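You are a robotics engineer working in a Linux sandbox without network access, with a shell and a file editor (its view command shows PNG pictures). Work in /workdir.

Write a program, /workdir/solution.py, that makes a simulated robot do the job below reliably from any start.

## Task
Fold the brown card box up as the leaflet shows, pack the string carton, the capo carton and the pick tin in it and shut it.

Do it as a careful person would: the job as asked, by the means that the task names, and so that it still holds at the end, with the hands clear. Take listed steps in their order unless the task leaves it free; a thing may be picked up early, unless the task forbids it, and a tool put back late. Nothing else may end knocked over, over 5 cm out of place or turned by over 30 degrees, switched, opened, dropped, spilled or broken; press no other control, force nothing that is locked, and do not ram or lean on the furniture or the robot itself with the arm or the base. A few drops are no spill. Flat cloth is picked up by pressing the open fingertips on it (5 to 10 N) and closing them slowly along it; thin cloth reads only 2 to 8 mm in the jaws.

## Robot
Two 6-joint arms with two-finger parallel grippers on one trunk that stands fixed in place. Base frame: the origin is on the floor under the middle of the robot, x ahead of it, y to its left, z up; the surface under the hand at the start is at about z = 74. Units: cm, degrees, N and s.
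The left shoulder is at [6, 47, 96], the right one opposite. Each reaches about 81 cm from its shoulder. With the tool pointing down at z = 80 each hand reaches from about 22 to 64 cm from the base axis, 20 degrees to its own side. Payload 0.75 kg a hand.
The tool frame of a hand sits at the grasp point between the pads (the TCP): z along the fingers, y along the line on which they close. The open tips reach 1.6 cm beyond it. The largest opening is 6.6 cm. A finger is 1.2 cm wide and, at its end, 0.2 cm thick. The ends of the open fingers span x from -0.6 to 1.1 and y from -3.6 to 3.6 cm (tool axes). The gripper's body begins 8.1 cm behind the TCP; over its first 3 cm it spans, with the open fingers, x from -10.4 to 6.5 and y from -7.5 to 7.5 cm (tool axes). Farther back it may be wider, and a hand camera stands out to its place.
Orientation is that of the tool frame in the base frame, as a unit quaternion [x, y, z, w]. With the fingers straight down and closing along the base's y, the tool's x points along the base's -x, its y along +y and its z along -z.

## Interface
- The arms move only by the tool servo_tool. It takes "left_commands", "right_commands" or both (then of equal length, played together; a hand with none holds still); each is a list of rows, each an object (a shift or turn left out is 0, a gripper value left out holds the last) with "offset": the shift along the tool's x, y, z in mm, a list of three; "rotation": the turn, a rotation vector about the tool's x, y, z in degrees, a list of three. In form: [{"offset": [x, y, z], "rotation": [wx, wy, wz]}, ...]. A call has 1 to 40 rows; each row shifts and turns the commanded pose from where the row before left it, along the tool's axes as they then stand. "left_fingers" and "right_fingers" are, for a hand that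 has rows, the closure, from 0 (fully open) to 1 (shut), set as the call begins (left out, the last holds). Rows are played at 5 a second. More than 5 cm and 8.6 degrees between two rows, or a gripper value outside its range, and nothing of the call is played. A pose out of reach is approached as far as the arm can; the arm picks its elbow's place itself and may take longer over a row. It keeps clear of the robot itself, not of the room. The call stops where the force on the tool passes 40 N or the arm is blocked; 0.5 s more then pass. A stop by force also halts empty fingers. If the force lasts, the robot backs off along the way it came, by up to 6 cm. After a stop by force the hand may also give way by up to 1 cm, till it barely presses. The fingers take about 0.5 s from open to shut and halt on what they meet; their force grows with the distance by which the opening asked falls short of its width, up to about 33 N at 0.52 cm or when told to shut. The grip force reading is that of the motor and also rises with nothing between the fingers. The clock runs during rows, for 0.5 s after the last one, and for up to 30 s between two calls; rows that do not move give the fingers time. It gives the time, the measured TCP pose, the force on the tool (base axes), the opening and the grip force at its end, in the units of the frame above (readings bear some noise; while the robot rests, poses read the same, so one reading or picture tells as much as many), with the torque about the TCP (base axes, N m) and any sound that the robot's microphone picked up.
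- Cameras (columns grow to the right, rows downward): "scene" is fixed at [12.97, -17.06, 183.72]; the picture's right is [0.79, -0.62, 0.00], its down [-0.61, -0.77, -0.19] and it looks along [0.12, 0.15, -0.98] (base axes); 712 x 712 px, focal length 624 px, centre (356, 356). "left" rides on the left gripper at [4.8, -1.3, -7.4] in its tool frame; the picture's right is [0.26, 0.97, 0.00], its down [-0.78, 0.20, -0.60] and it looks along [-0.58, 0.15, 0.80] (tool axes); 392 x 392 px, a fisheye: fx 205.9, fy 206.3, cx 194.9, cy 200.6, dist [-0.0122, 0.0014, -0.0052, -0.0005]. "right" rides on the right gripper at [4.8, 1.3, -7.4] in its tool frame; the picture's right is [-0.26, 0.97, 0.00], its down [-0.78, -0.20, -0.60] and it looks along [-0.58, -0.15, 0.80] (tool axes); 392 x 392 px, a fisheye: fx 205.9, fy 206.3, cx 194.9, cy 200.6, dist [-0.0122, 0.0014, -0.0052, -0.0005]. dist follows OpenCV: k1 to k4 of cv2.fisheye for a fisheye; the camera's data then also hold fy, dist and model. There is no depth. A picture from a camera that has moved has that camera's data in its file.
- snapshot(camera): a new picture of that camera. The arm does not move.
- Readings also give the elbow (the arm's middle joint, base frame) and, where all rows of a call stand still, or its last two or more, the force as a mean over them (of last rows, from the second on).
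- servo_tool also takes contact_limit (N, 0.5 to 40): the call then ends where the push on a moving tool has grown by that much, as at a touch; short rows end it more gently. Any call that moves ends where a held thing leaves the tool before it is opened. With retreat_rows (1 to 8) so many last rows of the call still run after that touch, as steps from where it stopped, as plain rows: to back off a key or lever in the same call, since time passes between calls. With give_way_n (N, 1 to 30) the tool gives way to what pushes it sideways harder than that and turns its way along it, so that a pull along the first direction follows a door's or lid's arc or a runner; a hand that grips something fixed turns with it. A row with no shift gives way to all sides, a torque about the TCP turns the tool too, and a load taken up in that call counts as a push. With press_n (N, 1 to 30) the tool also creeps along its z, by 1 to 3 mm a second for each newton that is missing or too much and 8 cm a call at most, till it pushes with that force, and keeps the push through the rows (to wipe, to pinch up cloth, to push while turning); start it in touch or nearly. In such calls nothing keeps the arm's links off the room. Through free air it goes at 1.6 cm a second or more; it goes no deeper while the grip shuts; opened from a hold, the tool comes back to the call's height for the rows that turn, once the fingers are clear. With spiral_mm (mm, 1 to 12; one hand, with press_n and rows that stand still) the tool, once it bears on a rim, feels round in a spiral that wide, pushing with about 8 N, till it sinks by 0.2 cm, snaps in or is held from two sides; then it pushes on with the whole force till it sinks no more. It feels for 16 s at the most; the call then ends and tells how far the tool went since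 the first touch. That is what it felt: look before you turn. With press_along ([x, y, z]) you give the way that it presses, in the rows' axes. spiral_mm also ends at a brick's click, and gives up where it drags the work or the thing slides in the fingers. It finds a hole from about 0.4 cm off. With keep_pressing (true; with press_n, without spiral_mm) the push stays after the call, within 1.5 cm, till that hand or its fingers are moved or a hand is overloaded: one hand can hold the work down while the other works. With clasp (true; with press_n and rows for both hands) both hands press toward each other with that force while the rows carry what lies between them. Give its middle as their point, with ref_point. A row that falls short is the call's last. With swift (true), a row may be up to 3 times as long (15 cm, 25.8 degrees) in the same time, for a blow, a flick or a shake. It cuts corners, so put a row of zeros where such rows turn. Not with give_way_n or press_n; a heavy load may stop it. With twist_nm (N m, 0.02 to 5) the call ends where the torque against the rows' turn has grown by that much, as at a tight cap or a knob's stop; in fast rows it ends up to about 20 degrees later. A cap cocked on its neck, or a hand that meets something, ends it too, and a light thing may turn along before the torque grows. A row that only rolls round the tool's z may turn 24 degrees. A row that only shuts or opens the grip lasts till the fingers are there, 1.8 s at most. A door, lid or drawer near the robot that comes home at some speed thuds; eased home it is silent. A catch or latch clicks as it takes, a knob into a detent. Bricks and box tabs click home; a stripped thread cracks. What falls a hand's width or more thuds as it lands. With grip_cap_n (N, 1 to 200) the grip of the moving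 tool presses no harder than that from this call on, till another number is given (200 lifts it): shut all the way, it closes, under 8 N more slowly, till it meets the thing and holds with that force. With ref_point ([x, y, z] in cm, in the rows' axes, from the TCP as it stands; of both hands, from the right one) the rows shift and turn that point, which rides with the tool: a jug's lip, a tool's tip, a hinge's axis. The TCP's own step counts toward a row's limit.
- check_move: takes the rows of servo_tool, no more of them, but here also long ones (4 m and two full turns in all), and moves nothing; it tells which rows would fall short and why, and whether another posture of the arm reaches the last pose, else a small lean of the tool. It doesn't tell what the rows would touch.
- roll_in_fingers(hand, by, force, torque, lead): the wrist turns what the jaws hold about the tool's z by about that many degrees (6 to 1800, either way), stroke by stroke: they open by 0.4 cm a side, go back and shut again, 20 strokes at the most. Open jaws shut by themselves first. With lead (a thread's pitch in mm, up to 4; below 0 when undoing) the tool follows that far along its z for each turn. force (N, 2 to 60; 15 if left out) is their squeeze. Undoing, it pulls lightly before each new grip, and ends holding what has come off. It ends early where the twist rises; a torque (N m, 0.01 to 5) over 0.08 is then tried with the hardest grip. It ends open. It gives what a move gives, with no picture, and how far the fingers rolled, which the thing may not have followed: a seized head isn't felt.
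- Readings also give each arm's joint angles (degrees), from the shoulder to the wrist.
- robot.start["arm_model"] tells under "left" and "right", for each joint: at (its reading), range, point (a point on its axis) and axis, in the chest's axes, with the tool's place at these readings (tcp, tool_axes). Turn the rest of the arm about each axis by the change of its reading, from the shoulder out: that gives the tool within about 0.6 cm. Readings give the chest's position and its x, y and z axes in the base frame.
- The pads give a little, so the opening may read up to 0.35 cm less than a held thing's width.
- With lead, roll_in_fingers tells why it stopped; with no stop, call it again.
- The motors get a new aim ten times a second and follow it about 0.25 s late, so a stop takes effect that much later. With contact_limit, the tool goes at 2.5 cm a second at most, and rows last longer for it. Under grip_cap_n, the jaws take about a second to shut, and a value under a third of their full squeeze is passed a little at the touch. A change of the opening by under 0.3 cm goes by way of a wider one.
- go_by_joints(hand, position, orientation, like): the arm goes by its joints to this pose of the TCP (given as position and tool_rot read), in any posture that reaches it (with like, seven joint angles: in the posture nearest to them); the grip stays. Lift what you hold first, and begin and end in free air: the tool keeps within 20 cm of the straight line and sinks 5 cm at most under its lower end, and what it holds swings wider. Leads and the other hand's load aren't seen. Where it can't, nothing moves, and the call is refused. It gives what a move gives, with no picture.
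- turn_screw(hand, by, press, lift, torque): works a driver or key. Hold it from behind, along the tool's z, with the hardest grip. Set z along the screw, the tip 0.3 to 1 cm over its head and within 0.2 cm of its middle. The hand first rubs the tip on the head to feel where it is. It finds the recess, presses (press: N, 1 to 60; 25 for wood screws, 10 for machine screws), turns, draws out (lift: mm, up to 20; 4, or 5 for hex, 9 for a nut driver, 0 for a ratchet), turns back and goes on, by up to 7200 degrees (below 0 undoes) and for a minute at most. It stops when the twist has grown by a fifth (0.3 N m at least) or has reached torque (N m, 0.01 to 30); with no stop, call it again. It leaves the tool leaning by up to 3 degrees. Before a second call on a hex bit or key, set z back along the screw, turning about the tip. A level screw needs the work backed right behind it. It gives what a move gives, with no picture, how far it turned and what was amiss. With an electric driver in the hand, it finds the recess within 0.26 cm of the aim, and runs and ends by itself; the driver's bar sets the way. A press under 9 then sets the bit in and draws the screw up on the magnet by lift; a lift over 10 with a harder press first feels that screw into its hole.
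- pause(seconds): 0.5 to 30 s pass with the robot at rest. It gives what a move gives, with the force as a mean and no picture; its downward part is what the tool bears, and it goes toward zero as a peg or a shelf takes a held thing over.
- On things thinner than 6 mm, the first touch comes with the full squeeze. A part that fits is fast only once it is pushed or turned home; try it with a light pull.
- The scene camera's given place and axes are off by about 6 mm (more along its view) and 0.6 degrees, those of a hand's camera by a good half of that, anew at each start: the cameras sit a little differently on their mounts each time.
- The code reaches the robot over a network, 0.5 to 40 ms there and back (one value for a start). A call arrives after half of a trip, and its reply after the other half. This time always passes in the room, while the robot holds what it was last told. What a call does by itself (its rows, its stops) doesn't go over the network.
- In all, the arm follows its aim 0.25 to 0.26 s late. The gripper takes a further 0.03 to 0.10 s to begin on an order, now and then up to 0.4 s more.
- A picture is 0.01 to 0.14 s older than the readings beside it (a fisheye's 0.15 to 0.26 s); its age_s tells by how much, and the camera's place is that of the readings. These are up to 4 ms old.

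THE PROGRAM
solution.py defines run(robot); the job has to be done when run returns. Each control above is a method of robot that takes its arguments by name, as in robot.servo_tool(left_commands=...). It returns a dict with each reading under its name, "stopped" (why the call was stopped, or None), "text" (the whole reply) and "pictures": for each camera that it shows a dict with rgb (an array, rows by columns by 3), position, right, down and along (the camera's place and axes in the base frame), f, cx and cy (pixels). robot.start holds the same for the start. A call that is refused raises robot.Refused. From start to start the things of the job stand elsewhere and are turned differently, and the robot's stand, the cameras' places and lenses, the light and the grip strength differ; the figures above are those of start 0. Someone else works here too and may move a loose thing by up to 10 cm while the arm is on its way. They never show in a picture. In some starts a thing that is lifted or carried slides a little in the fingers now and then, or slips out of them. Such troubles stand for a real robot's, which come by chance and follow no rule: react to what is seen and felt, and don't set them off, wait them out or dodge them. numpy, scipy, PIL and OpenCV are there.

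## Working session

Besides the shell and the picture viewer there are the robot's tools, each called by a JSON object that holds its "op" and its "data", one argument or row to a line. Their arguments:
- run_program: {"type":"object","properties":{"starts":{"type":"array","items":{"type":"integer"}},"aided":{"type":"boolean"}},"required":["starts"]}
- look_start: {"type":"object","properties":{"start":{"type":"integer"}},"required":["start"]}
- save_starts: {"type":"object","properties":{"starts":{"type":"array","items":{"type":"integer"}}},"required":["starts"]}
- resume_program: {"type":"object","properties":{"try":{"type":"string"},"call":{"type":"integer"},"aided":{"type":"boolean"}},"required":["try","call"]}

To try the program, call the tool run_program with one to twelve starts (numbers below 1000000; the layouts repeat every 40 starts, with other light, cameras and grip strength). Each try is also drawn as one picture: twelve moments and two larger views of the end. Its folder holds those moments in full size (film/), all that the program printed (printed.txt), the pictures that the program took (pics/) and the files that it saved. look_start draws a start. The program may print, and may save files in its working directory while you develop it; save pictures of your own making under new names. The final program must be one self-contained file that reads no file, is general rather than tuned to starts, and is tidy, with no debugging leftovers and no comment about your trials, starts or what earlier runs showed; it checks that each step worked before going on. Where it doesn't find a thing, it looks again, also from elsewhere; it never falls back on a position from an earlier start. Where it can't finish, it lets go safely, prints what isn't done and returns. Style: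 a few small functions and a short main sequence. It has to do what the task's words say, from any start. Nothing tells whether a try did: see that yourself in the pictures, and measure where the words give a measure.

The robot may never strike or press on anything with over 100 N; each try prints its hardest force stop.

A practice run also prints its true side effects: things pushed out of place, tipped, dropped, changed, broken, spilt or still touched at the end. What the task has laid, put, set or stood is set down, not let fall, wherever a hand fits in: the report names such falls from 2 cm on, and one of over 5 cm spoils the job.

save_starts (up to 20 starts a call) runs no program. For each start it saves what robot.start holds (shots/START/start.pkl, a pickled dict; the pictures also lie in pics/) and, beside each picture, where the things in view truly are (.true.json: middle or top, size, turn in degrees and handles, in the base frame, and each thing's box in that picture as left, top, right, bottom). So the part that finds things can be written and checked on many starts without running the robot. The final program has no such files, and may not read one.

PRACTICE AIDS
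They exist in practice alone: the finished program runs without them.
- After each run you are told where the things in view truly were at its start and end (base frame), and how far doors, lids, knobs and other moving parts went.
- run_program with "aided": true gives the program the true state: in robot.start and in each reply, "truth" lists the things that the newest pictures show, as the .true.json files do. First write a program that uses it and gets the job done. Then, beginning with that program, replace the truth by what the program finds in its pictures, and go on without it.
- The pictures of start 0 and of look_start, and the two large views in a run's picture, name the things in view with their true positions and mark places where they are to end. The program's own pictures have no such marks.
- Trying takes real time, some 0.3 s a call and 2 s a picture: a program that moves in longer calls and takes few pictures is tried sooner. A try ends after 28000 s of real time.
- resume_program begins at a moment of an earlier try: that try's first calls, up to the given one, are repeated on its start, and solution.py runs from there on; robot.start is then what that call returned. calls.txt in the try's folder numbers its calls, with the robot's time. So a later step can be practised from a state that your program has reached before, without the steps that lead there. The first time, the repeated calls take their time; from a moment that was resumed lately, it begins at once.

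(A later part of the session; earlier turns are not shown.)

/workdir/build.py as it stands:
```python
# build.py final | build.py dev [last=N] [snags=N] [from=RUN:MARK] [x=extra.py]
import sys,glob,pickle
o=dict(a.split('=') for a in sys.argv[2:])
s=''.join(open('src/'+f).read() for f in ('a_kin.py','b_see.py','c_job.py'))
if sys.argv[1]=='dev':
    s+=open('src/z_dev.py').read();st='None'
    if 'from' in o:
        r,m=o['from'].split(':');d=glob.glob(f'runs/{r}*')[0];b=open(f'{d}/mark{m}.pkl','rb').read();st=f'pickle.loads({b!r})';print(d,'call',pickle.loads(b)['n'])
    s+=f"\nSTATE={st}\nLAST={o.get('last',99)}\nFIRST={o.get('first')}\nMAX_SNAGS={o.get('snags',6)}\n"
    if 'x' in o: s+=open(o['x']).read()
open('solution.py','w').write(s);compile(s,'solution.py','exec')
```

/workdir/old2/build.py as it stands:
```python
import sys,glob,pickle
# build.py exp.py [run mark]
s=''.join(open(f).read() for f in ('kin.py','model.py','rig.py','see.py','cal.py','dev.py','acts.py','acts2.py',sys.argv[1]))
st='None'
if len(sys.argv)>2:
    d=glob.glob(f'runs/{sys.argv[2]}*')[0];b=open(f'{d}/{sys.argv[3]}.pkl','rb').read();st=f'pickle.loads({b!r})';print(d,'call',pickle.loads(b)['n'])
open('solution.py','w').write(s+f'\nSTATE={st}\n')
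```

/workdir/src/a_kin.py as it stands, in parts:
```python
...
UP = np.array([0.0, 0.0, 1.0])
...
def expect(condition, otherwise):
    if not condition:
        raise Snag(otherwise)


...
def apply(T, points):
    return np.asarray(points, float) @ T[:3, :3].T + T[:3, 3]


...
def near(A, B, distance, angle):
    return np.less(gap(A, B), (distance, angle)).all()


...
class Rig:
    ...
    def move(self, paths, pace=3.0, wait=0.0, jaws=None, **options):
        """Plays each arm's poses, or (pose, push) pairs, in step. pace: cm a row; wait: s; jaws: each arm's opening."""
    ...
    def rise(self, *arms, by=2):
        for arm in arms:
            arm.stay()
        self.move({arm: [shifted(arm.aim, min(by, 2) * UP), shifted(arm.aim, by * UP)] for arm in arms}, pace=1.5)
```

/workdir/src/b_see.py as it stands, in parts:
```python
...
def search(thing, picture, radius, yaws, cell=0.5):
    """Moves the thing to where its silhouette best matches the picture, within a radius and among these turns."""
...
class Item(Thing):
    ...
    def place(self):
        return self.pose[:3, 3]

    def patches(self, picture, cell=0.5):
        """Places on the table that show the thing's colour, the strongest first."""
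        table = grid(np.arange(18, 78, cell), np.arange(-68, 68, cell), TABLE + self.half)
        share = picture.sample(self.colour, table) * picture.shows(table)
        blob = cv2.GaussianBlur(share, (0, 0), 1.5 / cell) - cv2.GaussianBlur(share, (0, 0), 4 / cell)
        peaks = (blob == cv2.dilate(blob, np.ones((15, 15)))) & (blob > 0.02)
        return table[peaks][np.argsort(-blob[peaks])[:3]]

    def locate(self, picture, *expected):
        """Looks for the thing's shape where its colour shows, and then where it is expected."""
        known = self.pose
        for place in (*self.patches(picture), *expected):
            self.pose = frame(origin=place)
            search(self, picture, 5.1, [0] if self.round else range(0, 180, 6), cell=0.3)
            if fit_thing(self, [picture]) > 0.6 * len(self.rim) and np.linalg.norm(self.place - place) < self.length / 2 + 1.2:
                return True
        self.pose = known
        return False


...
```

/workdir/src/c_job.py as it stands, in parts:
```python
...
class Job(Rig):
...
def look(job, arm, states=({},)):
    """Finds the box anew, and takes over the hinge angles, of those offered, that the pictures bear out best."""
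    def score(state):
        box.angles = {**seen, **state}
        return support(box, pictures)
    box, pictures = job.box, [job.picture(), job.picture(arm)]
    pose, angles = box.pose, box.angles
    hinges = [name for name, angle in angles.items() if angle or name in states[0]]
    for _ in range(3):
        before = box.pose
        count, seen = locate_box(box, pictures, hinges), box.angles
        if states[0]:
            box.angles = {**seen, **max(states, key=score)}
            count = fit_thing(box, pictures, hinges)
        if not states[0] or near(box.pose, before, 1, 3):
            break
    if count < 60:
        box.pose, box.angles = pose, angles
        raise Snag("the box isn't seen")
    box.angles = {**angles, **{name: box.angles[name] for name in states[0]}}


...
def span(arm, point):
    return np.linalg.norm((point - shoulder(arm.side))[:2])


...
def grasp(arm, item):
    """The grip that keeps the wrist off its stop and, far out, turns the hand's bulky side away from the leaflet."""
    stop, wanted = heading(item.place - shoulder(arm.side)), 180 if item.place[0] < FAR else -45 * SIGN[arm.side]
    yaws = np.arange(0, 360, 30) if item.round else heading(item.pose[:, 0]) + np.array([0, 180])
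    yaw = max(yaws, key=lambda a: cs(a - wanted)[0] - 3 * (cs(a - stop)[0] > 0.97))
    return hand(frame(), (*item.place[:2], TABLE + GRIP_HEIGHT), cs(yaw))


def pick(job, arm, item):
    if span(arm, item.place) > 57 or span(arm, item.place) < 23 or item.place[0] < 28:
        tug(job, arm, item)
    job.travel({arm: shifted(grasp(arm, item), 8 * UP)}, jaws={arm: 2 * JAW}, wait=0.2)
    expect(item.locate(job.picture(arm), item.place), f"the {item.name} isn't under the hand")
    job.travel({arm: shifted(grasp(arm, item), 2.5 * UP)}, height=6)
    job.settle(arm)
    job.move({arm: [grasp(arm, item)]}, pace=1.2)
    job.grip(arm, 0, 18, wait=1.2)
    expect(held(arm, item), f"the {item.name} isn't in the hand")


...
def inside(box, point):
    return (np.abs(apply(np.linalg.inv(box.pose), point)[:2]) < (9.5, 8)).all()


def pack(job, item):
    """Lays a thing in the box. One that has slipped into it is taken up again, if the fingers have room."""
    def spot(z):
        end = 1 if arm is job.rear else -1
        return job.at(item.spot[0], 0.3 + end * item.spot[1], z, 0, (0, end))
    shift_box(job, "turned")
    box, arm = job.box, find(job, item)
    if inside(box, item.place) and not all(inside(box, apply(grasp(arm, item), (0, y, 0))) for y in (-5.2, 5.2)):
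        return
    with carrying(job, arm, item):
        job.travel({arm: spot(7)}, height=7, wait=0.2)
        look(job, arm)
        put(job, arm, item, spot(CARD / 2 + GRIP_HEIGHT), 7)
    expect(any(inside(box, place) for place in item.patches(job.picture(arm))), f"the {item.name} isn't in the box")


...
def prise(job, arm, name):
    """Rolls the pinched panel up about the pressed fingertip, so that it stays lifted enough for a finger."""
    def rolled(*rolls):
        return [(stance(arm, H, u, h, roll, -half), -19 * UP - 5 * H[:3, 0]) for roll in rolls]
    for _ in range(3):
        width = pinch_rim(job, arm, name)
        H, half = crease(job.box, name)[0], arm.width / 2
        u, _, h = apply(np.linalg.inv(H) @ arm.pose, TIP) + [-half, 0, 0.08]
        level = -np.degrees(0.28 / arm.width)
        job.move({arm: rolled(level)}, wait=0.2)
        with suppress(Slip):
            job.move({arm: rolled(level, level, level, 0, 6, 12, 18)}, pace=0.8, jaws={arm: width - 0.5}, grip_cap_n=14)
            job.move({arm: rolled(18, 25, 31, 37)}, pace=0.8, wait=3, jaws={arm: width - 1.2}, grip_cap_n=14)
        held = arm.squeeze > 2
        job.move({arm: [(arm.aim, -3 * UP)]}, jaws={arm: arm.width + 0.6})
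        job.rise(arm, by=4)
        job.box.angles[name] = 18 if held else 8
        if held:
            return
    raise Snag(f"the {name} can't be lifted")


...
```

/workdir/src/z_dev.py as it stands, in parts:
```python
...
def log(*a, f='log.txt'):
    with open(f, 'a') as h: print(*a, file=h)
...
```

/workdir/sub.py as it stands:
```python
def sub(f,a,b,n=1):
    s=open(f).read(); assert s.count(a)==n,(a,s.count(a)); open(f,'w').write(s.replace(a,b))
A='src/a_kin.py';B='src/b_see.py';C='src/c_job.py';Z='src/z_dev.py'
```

```bash
cd /workdir && cat > t25.py <<'E'
import glob,re,sys
for d in sorted(sum((glob.glob(f'runs/{r}*') for r in sys.argv[1:]),[])):
    out=[]
    for l in open(d+'/log.txt'):
        m=re.search(r' (pack|put):\d+.* w(\S+)/(\S+).*(stri|capo|pick)\[(.*?)\]y(-?\d+)(t\d+)?',l)
        if m and m[7] and int(m[7][1:])>2: out.append(f"{l.split()[0]}{m[4]}{m[7]}z{m[5].split()[2]}w{m[2]}")
    if out: print(d,*out)
E
python3 t25.py 070 071 072; python3 ov.py 072_start63 566 575 578
```

```text
runs/070_start13 479capot11z76.w3.91 480capot9z80.9w3.91 484capot9z75.5w3.91
runs/071_start13 505pickt3z81.1w5.05 508pickt4z81.w5.05 510pickt4z75.3w5.05
```

View /workdir/v/a.png

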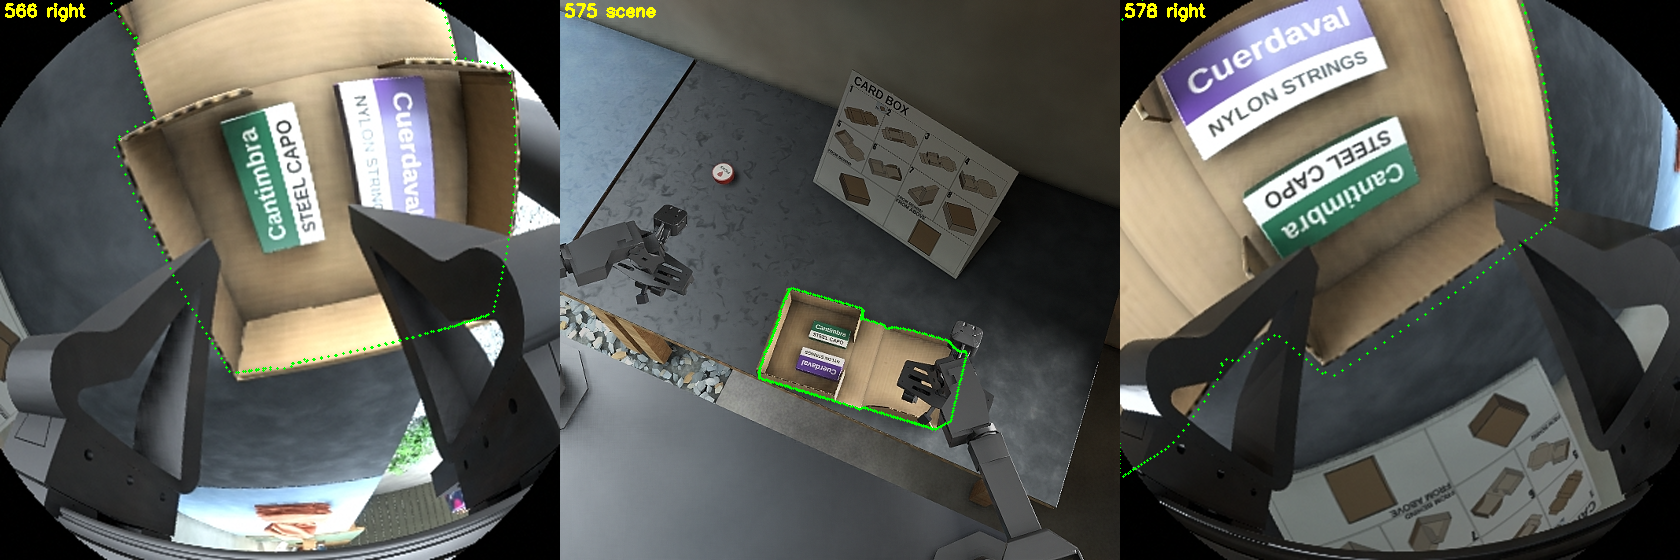

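```bash
cd /workdir && cat > t26.py <<'E'
import glob,re,sys,numpy as np
rows=[]
for d in sorted(sum((glob.glob(f'runs/{r}*') for r in sys.argv[1:]),[])):
    base=None
    for l in open(d+'/log.txt'):
        m=re.match(r'(\d+) LOOK (\w+):\d+ n=(\d+) moved\[(.*?)\] err\[(.*?)\]',l)
        if m:
            e=np.array(m[5].split(),float);mv=np.array(m[4].split(),float)
            rows.append((int(m[3]),d[5:],m[1],m[2],mv,e))
rows.sort(key=lambda r:r[0])
print(len(rows),np.percentile([r[0] for r in rows],[1,5,25,50]))
for r in rows[:14]: print(*r)
print('big moves')
for r in rows:
    if np.hypot(*r[4][:2])>2 or abs(r[4][2])>6: print(*r)
print('big errs')
for r in rows:
    if (np.hypot(*r[5][:2])>1.45 or abs(r[5][2])>2.5) and '070_start13' not in r[1] and '072_start63' not in r[1]: print(*r)
E
python3 t26.py 070 071 072 | head -70
```

```text
1632 [124.31 231.55 312.   390.  ]
64 070_start13 525 shift_box [-0.13 -0.03  0.18] [ 4.21 -0.14 -3.82]
64 070_start13 539 shift_box [-0.08  0.01  0.23] [ 4.13 -0.13 -3.59]
68 070_start13 511 shift_box [ 1.11 -0.13 -2.4 ] [ 4.34 -0.11 -4.  ]
83 070_start13 497 shift_box [-0.96 -0.02  2.23] [ 3.23 -0.08 -1.6 ]
95 072_start63 608 slide_box [ 0.01 -0.01  0.21] [-6.08 45.53 14.78]
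96 072_start63 627 shift_box [-0.01  0.01 -0.18] [-6.1  45.54 14.6 ]
96 072_start63 630 slide_box [0.01 0.02 0.17] [-6.08 45.55 14.77]
97 072_start63 595 pack [-9.71  4.03 -6.3 ] [-6.1  45.53 14.56]
98 072_start63 652 slide_box [0.01 0.02 0.13] [-6.09 45.55 14.68]
99 072_start63 671 shift_box [-0.01 -0.03 -0.09] [-6.1  45.53 14.59]
99 072_start63 696 slide_box [0.   0.01 0.15] [-6.09 45.55 14.68]
100 072_start63 649 shift_box [-0.01 -0.02 -0.22] [-6.1  45.53 14.55]
101 072_start63 605 shift_box [0.   0.01 0.01] [-6.1  45.53 14.57]
101 072_start63 674 slide_box [0.01 0.04 0.03] [-6.09 45.57 14.62]
big moves
97 072_start63 595 pack [-9.71  4.03 -6.3 ] [-6.1  45.53 14.56]
124 070_start13 474 pack [-6.88  4.47 -9.91] [ 4.19  0.04 -3.83]
268 071_start21 107 slide_box [ 1.54  2.04 -2.77] [ 0.34 -0.16  0.23]
276 072_start41 78 slide_box [ 3.14 -0.31 -8.05] [ 0.24 -0.61 -1.05]
291 072_start29 112 slide_box [ 0.85  2.06 -2.44] [ 0.35 -0.04 -0.44]
295 072_start56 74 slide_box [ 2.28  0.31 -2.49] [ 0.18  0.11 -0.49]
298 072_start67 105 slide_box [ 2.9   1.14 -7.11] [ 0.6  -0.36 -1.11]
301 072_start79 80 slide_box [ 0.08 -0.37  6.3 ] [0.18 0.13 0.3 ]
312 072_start43 77 slide_box [ 2.25  0.31 -4.81] [ 0.15 -0.19 -0.81]
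314 071_start8 506 pack [ -1.03  -1.09 -14.08] [-0.2   0.44  0.81]
319 071_start24 60 slide_box [ 2.17  1.26 -3.91] [ 0.37 -0.24  0.09]
321 070_start24 60 slide_box [ 2.2   1.22 -3.93] [ 0.4  -0.38 -0.93]
325 071_start39 81 slide_box [ 0.12 -0.22  6.23] [ 0.22 -0.02  0.23]
big errs
```

```bash
cd /workdir && python3 t26.py 070_start2 070_start1[458] 070_start[34] 071 072_start[2457] 072_start6[67] | head -16; ./L 071_start8 11 | grep -v "release\|back_off" | cut -c1-220 | head -30
```

```text
1510 [177.27 240.45 315.   393.  ]
122 070_start18 78 slide_box [0.02 0.05 0.08] [ 0.39 -0.36 -0.71]
125 071_start19 167 slide_box [-0.05 -0.   -0.05] [-0.14  0.12  0.91]
134 071_start8 135 slide_box [-0.01  0.   -0.13] [-0.13  0.33  0.71]
137 071_start19 104 slide_box [-0.02 -0.01 -0.01] [-0.29  0.21  0.49]
149 070_start31 611 tuck_flap [-0.02  0.28  0.39] [0.12 0.58 1.18]
153 070_start18 644 tuck_flap [ 0.17  0.1  -0.48] [ 0.47 -0.36 -1.29]
157 070_start18 83 slide_box [-1.21 -0.71  2.96] [ 0.39 -0.31 -1.04]
158 071_start8 70 slide_box [-0.04 -0.01  0.07] [-0.31  0.27  1.24]
159 070_start18 89 slide_box [ 0.04 -0.07 -0.07] [ 0.44 -0.37 -1.07]
161 070_start15 75 slide_box [ 0.01  0.03 -0.02] [ 0.21 -0.04  0.57]
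164 070_start18 86 slide_box [-0.38 -0.34  1.31] [ 0.42 -0.34 -0.69]
168 070_start14 146 slide_box [-0.02  0.02  0.  ] [ 0.03  0.29 -0.16]
173 070_start14 88 slide_box [-0.23 -0.15 -3.2 ] [ 0.07  0.25 -0.2 ]
175 070_start14 91 slide_box [-0.06 -0.08 -0.36] [0.04 0.32 0.64]
big moves
--- 11 pack capo carton
484 withdraw:622 L[4.74 -30.22 24.31][5.4 -23.69 24.3] e[-0.35 0.41 0.45] F[3 -4 -3] w6.56/0 R[10.83 23.61 23.98][11.42 29.35 23.99] e[0.14 0.12 0.12] F[-6 -4 2] w5.77/0  
486 LOOK shift_box:801 n=484 moved[ 0.02 -0.01 -0.02] err[-0.17  0.43  0.89] cpu1.8 
485 locate capo carton scene False
486 locate capo carton left False
487 locate capo carton right False
488 find:816 L[0.41 -49.1  22.27][1.06 -42.57 22.24] e[-0.77 0.23 0.4] F[-2 2 3] w6.56/0 R[10.65 42.6 21.82][11.34 49.12 21.8] e[0.04 0.42 -0.05] F[-1 -1 3] w6.56/0  
489 locate capo carton scene True [ 59.43 -15.22  74.88] 83 err [0.43 0.78] 2
490 tug:831 R[-19.13 14.99  7.6][-18.85 21.09  5.19] e[0.49 0.39 -0.34] F[7 3 2] w6.56/0  
491 locate capo carton right False
492 tug:834 R[-19.11 17.81  2.33] e[0.36 0.17 -0.28] F[3 2 2] w0.02/16  
493 press:330 R[-19.36 17.75  1.72] e[0.14 0.12 0.11] F[12 5 12] w0.02/15   capo[ 59.3 -15.8  74.8]y81
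494 press:333 R[-19.39 17.71  1.73] e[-0.04 -0.04 0.01] F[0 0 10] w0.02/15  
496 drag:778 R[3.31 42.33 1.74] e[-0.39 0.05 0.01] F[-7 -1 1] w0.02/16   box(37.4,-1.2,171,0) stri[33.5 -3.2 75.1]y81 capo[ 39.  -42.3  74.8]y79
497 rise:338 R[3.47 42.38 3.42] e[0.16 0.07 -0.32] F[-1 0 -5] w0.02/14  
498 pick:855 R[6.72 41.76 8.36][0.31 43.27 8.35] e[-0.07 0.32 -0.01] F[7 1 0] w6.59/0  
499 locate capo carton right True [ 39.4  -41.95  74.88] 80 err [0.5  0.45] 1
500 pick:857 R[6.18 41.57 2.75][-0.16 43.36 2.76] e[-0.16 0.29 -0.1] F[-1 0 3] w6.59/0  
501 settle:327 R[6.4 41.21 2.82][0.08 43.05 2.77] e[0.05 -0.04 -0.07] F[-6 1 -3] w6.59/0  
502 pick:859 R[6.3 41.13 0.35][-0.03 42.98 0.35] e[-0.04 -0.11 -0.01] F[-1 1 2] w6.59/0  
503 pick:860 R[5.21 41.52 0.22][1.46 42.63 0.19] e[0.14 -0.1 -0.16] F[1 0 3] w3.91/16   capo[ 38.7 -42.3  74.9]y79
504 pack:935 R[-1.47 2.86 7.19][-5.38 2.88 7.19] e[0.28 -0.12 0.19] F[-1 -1 1] w3.91/17   capo[41.9 -2.7 81.9]y95
506 LOOK pack:936 n=314 moved[ -1.03  -1.09 -14.08] err[-0.2   0.44  0.81] cpu2.4 
507 put:869 R[-1.39 3.07 6.54][-5.3  3.08 6.53] e[0.35 0.07 -0.11] F[-4 -7 -1] w3.91/17   capo[40.1 -4.8 81.2]y81
508 settle:327 R[-1.58 3.16 6.63][-5.49 3.18 6.62] e[0.16 0.16 -0.02] F[6 10 0] w3.91/16  
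509 put:871 R[-1.69 3.06 0.74][-5.6  3.08 0.74] e[0.05 0.07 0.1] F[1 2 3] w3.91/16   capo[40.3 -4.8 75.4]y81
510 put:875 R[-1.2  3.05 0.72][-6.03 3.08 0.71] e[0.08 0.06 0.08] F[2 1 2] w4.83/0   capo[40.3 -4.8 75.1]y81
511 rise:338 R[-1.17 3.15 10.05][-6.  3.16 10.04] e[0.03 0.08 0.32] F[0 0 -4] w4.83/0  
DONE 11 pack capo carton call 512 t1094 real999
```

```bash
cd /workdir && python3 - <<'E'
from sub import *
sub(B,'return table[peaks][np.argsort(-blob[peaks])[:3]]','return table[peaks][np.argsort(-blob[peaks])]')
sub(B,'for place in (*self.patches(picture), *expected):','for place in (*self.patches(picture)[:4], *expected):')
sub(C,'    if count < 60:\n','    if count < (80 if near(box.pose, pose, 2, 6) else 180):\n')
sub(C,'''def pick(job, arm, item):
    if span(arm, item.place) > 57 or span(arm, item.place) < 23 or item.place[0] < 28:
''','''def handy(arm, item):
    return 23 < span(arm, item.place) < 57 and item.place[0] > 28


def pick(job, arm, item):
    if not handy(arm, item):
''')
sub(C,'''One that has slipped into it is taken up again, if the fingers have room."""''','''One that has slipped into it is taken up again, if the hand can get at it."""''')
sub(C,'''    if inside(box, item.place) and not all(inside(box, apply(grasp(arm, item), (0, y, 0))) for y in (-5.2, 5.2)):
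        return
''','''    room = all(inside(box, apply(grasp(arm, item), (0, y, 0))) for y in (-5.2, 5.2))
    if inside(box, item.place) and not (room and handy(arm, item)):
        return
''')
E
grep -n "def pack" -A 18 src/c_job.py; ./L 072_start29 1 | sed -n 1,14p | cut -c1-200;  ./L 072_start63 3 | grep -B8 "stopped in" | cut -c1-200
```

```text
341:def pack(job, item):
342-    """Lays a thing in the box. One that has slipped into it is taken up again, if the hand can get at it."""
343-    def spot(z):
344-        end = 1 if arm is job.rear else -1
345-        return job.at(item.spot[0], 0.3 + end * item.spot[1], z, 0, (0, end))
346-    shift_box(job, "turned")
347-    box, arm = job.box, find(job, item)
348-    room = all(inside(box, apply(grasp(arm, item), (0, y, 0))) for y in (-5.2, 5.2))
349-    if inside(box, item.place) and not (room and handy(arm, item)):
350-        return
351-    with carrying(job, arm, item):
352-        job.travel({arm: spot(7)}, height=7, wait=0.2)
353-        look(job, arm)
354-        put(job, arm, item, spot(CARD / 2 + GRIP_HEIGHT), 7)
355-    expect(any(inside(box, place) for place in item.patches(job.picture(arm))), f"the {item.name} isn't in the box")
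356-
357-
358-# ---------------------------------------------------------------- folding
359-
--- 1 make_room
50 LOOK make_room:915 n=435 moved[-0.11 -0.01  0.09] err[ 0.31 -0.01  0.14] cpu1.1 
49 locate string carton scene True [ 54.69 -20.53  74.88] 98 err [ 0.39 -0.23] -1
49 locate capo carton scene True [52.99 -8.6  74.88] 165 err [ 0.99 -0.2 ] 0
49 locate pick tin scene True [54.03 45.37 74.88] 0 err [ 0.43 -0.03] 24
51 pick:859 R[-30.93 34.51  8.39][-24.95 37.33  8.37] e[-0.08 0.14 0.02] F[10 9 0] w6.61/0  
52 locate string carton right True [ 54.65 -20.36  74.88] 99 err [ 0.35 -0.06] 0
53 pick:861 R[-30.99 34.27  2.92][-25.02 37.11  2.9] e[-0.23 0.07 0.05] F[-2 -1 3] w6.61/0   stri[ 48.4 -18.9  74.8]y-81
54 settle:327 R[-30.6  34.01  2.73][-24.66 36.9  2.73] e[0.14 -0.18 -0.13] F[-6 -5 0] w6.61/0  
55 settle:327 R[-30.71 34.28  2.7][-24.74 37.13  2.73] e[0.05 0.08 -0.14] F[-3 -4 -4] w6.61/0  
56 settle:327 R[-30.79 34.14  3.08][-24.82 36.97  3.08] e[-0.03 -0.06 0.22] F[-9 -9 -3] w6.61/0  
57 pick:863 R[-30.93 34.13  1.63][-24.96 36.97  1.57] e[-0.16 -0.06 1.24] F[3 3 15] w6.61/0  
58 pick:864 R[-27.79 35.74  0.11] e[-0.02 0.13 -0.25] F[-3 -3 0] w0.02/1   stri[ 47.4 -18.8  74.8]y-86
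  SNAG 58 Snag("the string carton isn't in the hand") ['make_room:920', '__enter__:141', 'carrying:886']
185 settle:327 L[8.96 -5.49 0.82][15.54 -5.48 0.53] e[-0.02 0.02 -0.12] F[-5 6 -5] w6.58/0  
186 settle:327 L[8.98 -5.46 0.88][15.55 -5.46 0.59] e[-0.  0.04 -0.06] F[-5 5 -4] w6.58/0  
187 press:330 L[9.22 -5.56 0.11][15.79 -5.55 -0.14] e[0.23 -0.06 -0.01] F[0 -1 4] w6.57/0  
188 press:333 L[9.21 -5.57 0.1][15.77 -5.55 -0.17] e[-0.01 -0.01 -0.02] F[-3 3 12] w6.57/0  
189 pinch_rim:978 L[9.41 -5.59 0.11][15.03 -5.58 -0.16] e[-0.27 -0.04 -0.] F[-3 3 10] w5.63/1   box(38.4,2.0,175,0)
190 prise:992 L[9.38 -5.59 0.1][14.87 -5.6 -0.2] e[-0.09 -0.11 0.04] F[7 -3 21] w5.49/0  
191 prise:994 L[9.37 -5.55 0.13][14.43 -5.59 1.68] e[-0.16 -0.07 -0.01] F[8 -2 22] w5.29/8  ns=37
192 prise:995 L[9.81 -5.52 0.21][13.6 -5.56 3.05] e[0.06 -0.03 -0.12] F[10 -4 22] w4.74/13  ns=55 box(38.5,2.0,175,0)
  ! 193 stopped in row 2 (left hand): the force on the tool passed its limit at 40 N (the readings are from after the stop); the commanded pose is now the measured one
193 prise:997 L[9.58 -5.49 0.22][13.82 -5.5  3.41] e[0. 0. 0.] F[1 -3 3] w5.31/0  ns=27 box(38.7,1.9,175,0)
  SNAG 193 Snag('stopped in row 2 (left hand): the force on the tool passed its limit at 40 N (the readings are from after the stop); the commanded pose is now t ['fold_up:1041', 'prise:997', 'move:28
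```

```bash
cd /workdir && python3 - <<'E'
from sub import *
sub(C,'''    job.move({arm: [grasp(arm, item)]}, pace=1.2)
''','''    job.move({arm: [grasp(arm, item)]}, pace=1.2)
    expect(near(arm.pose, arm.aim, 0.9, 6), f"the fingers don't get down beside the {item.name}")
''')
sub(C,'''        level = -np.degrees(0.28 / arm.width)
        job.move({arm: rolled(level)}, wait=0.2)
        with suppress(Slip):
''','''        level, lifted = -np.degrees(0.28 / arm.width), False
        with suppress(Slip):
            job.move({arm: rolled(level)}, wait=0.2)
''')
sub(C,'''        held = arm.squeeze > 2
        job.move({arm: [(arm.aim, -3 * UP)]}, jaws={arm: arm.width + 0.6})
        job.rise(arm, by=4)
        job.box.angles[name] = 18 if held else 8
        if held:
''','''            lifted = arm.squeeze > 2
            job.move({arm: [(arm.aim, -11 * UP)]})
        job.move({arm: [(arm.aim, -3 * UP)]}, jaws={arm: arm.width + 0.6})
        job.rise(arm, by=4)
        job.box.angles[name] = 18 if lifted else 8
        if lifted:
''')
E
python3 build.py dev snags=6; cp -r src old2/src_073
```

```text
(no output)
```

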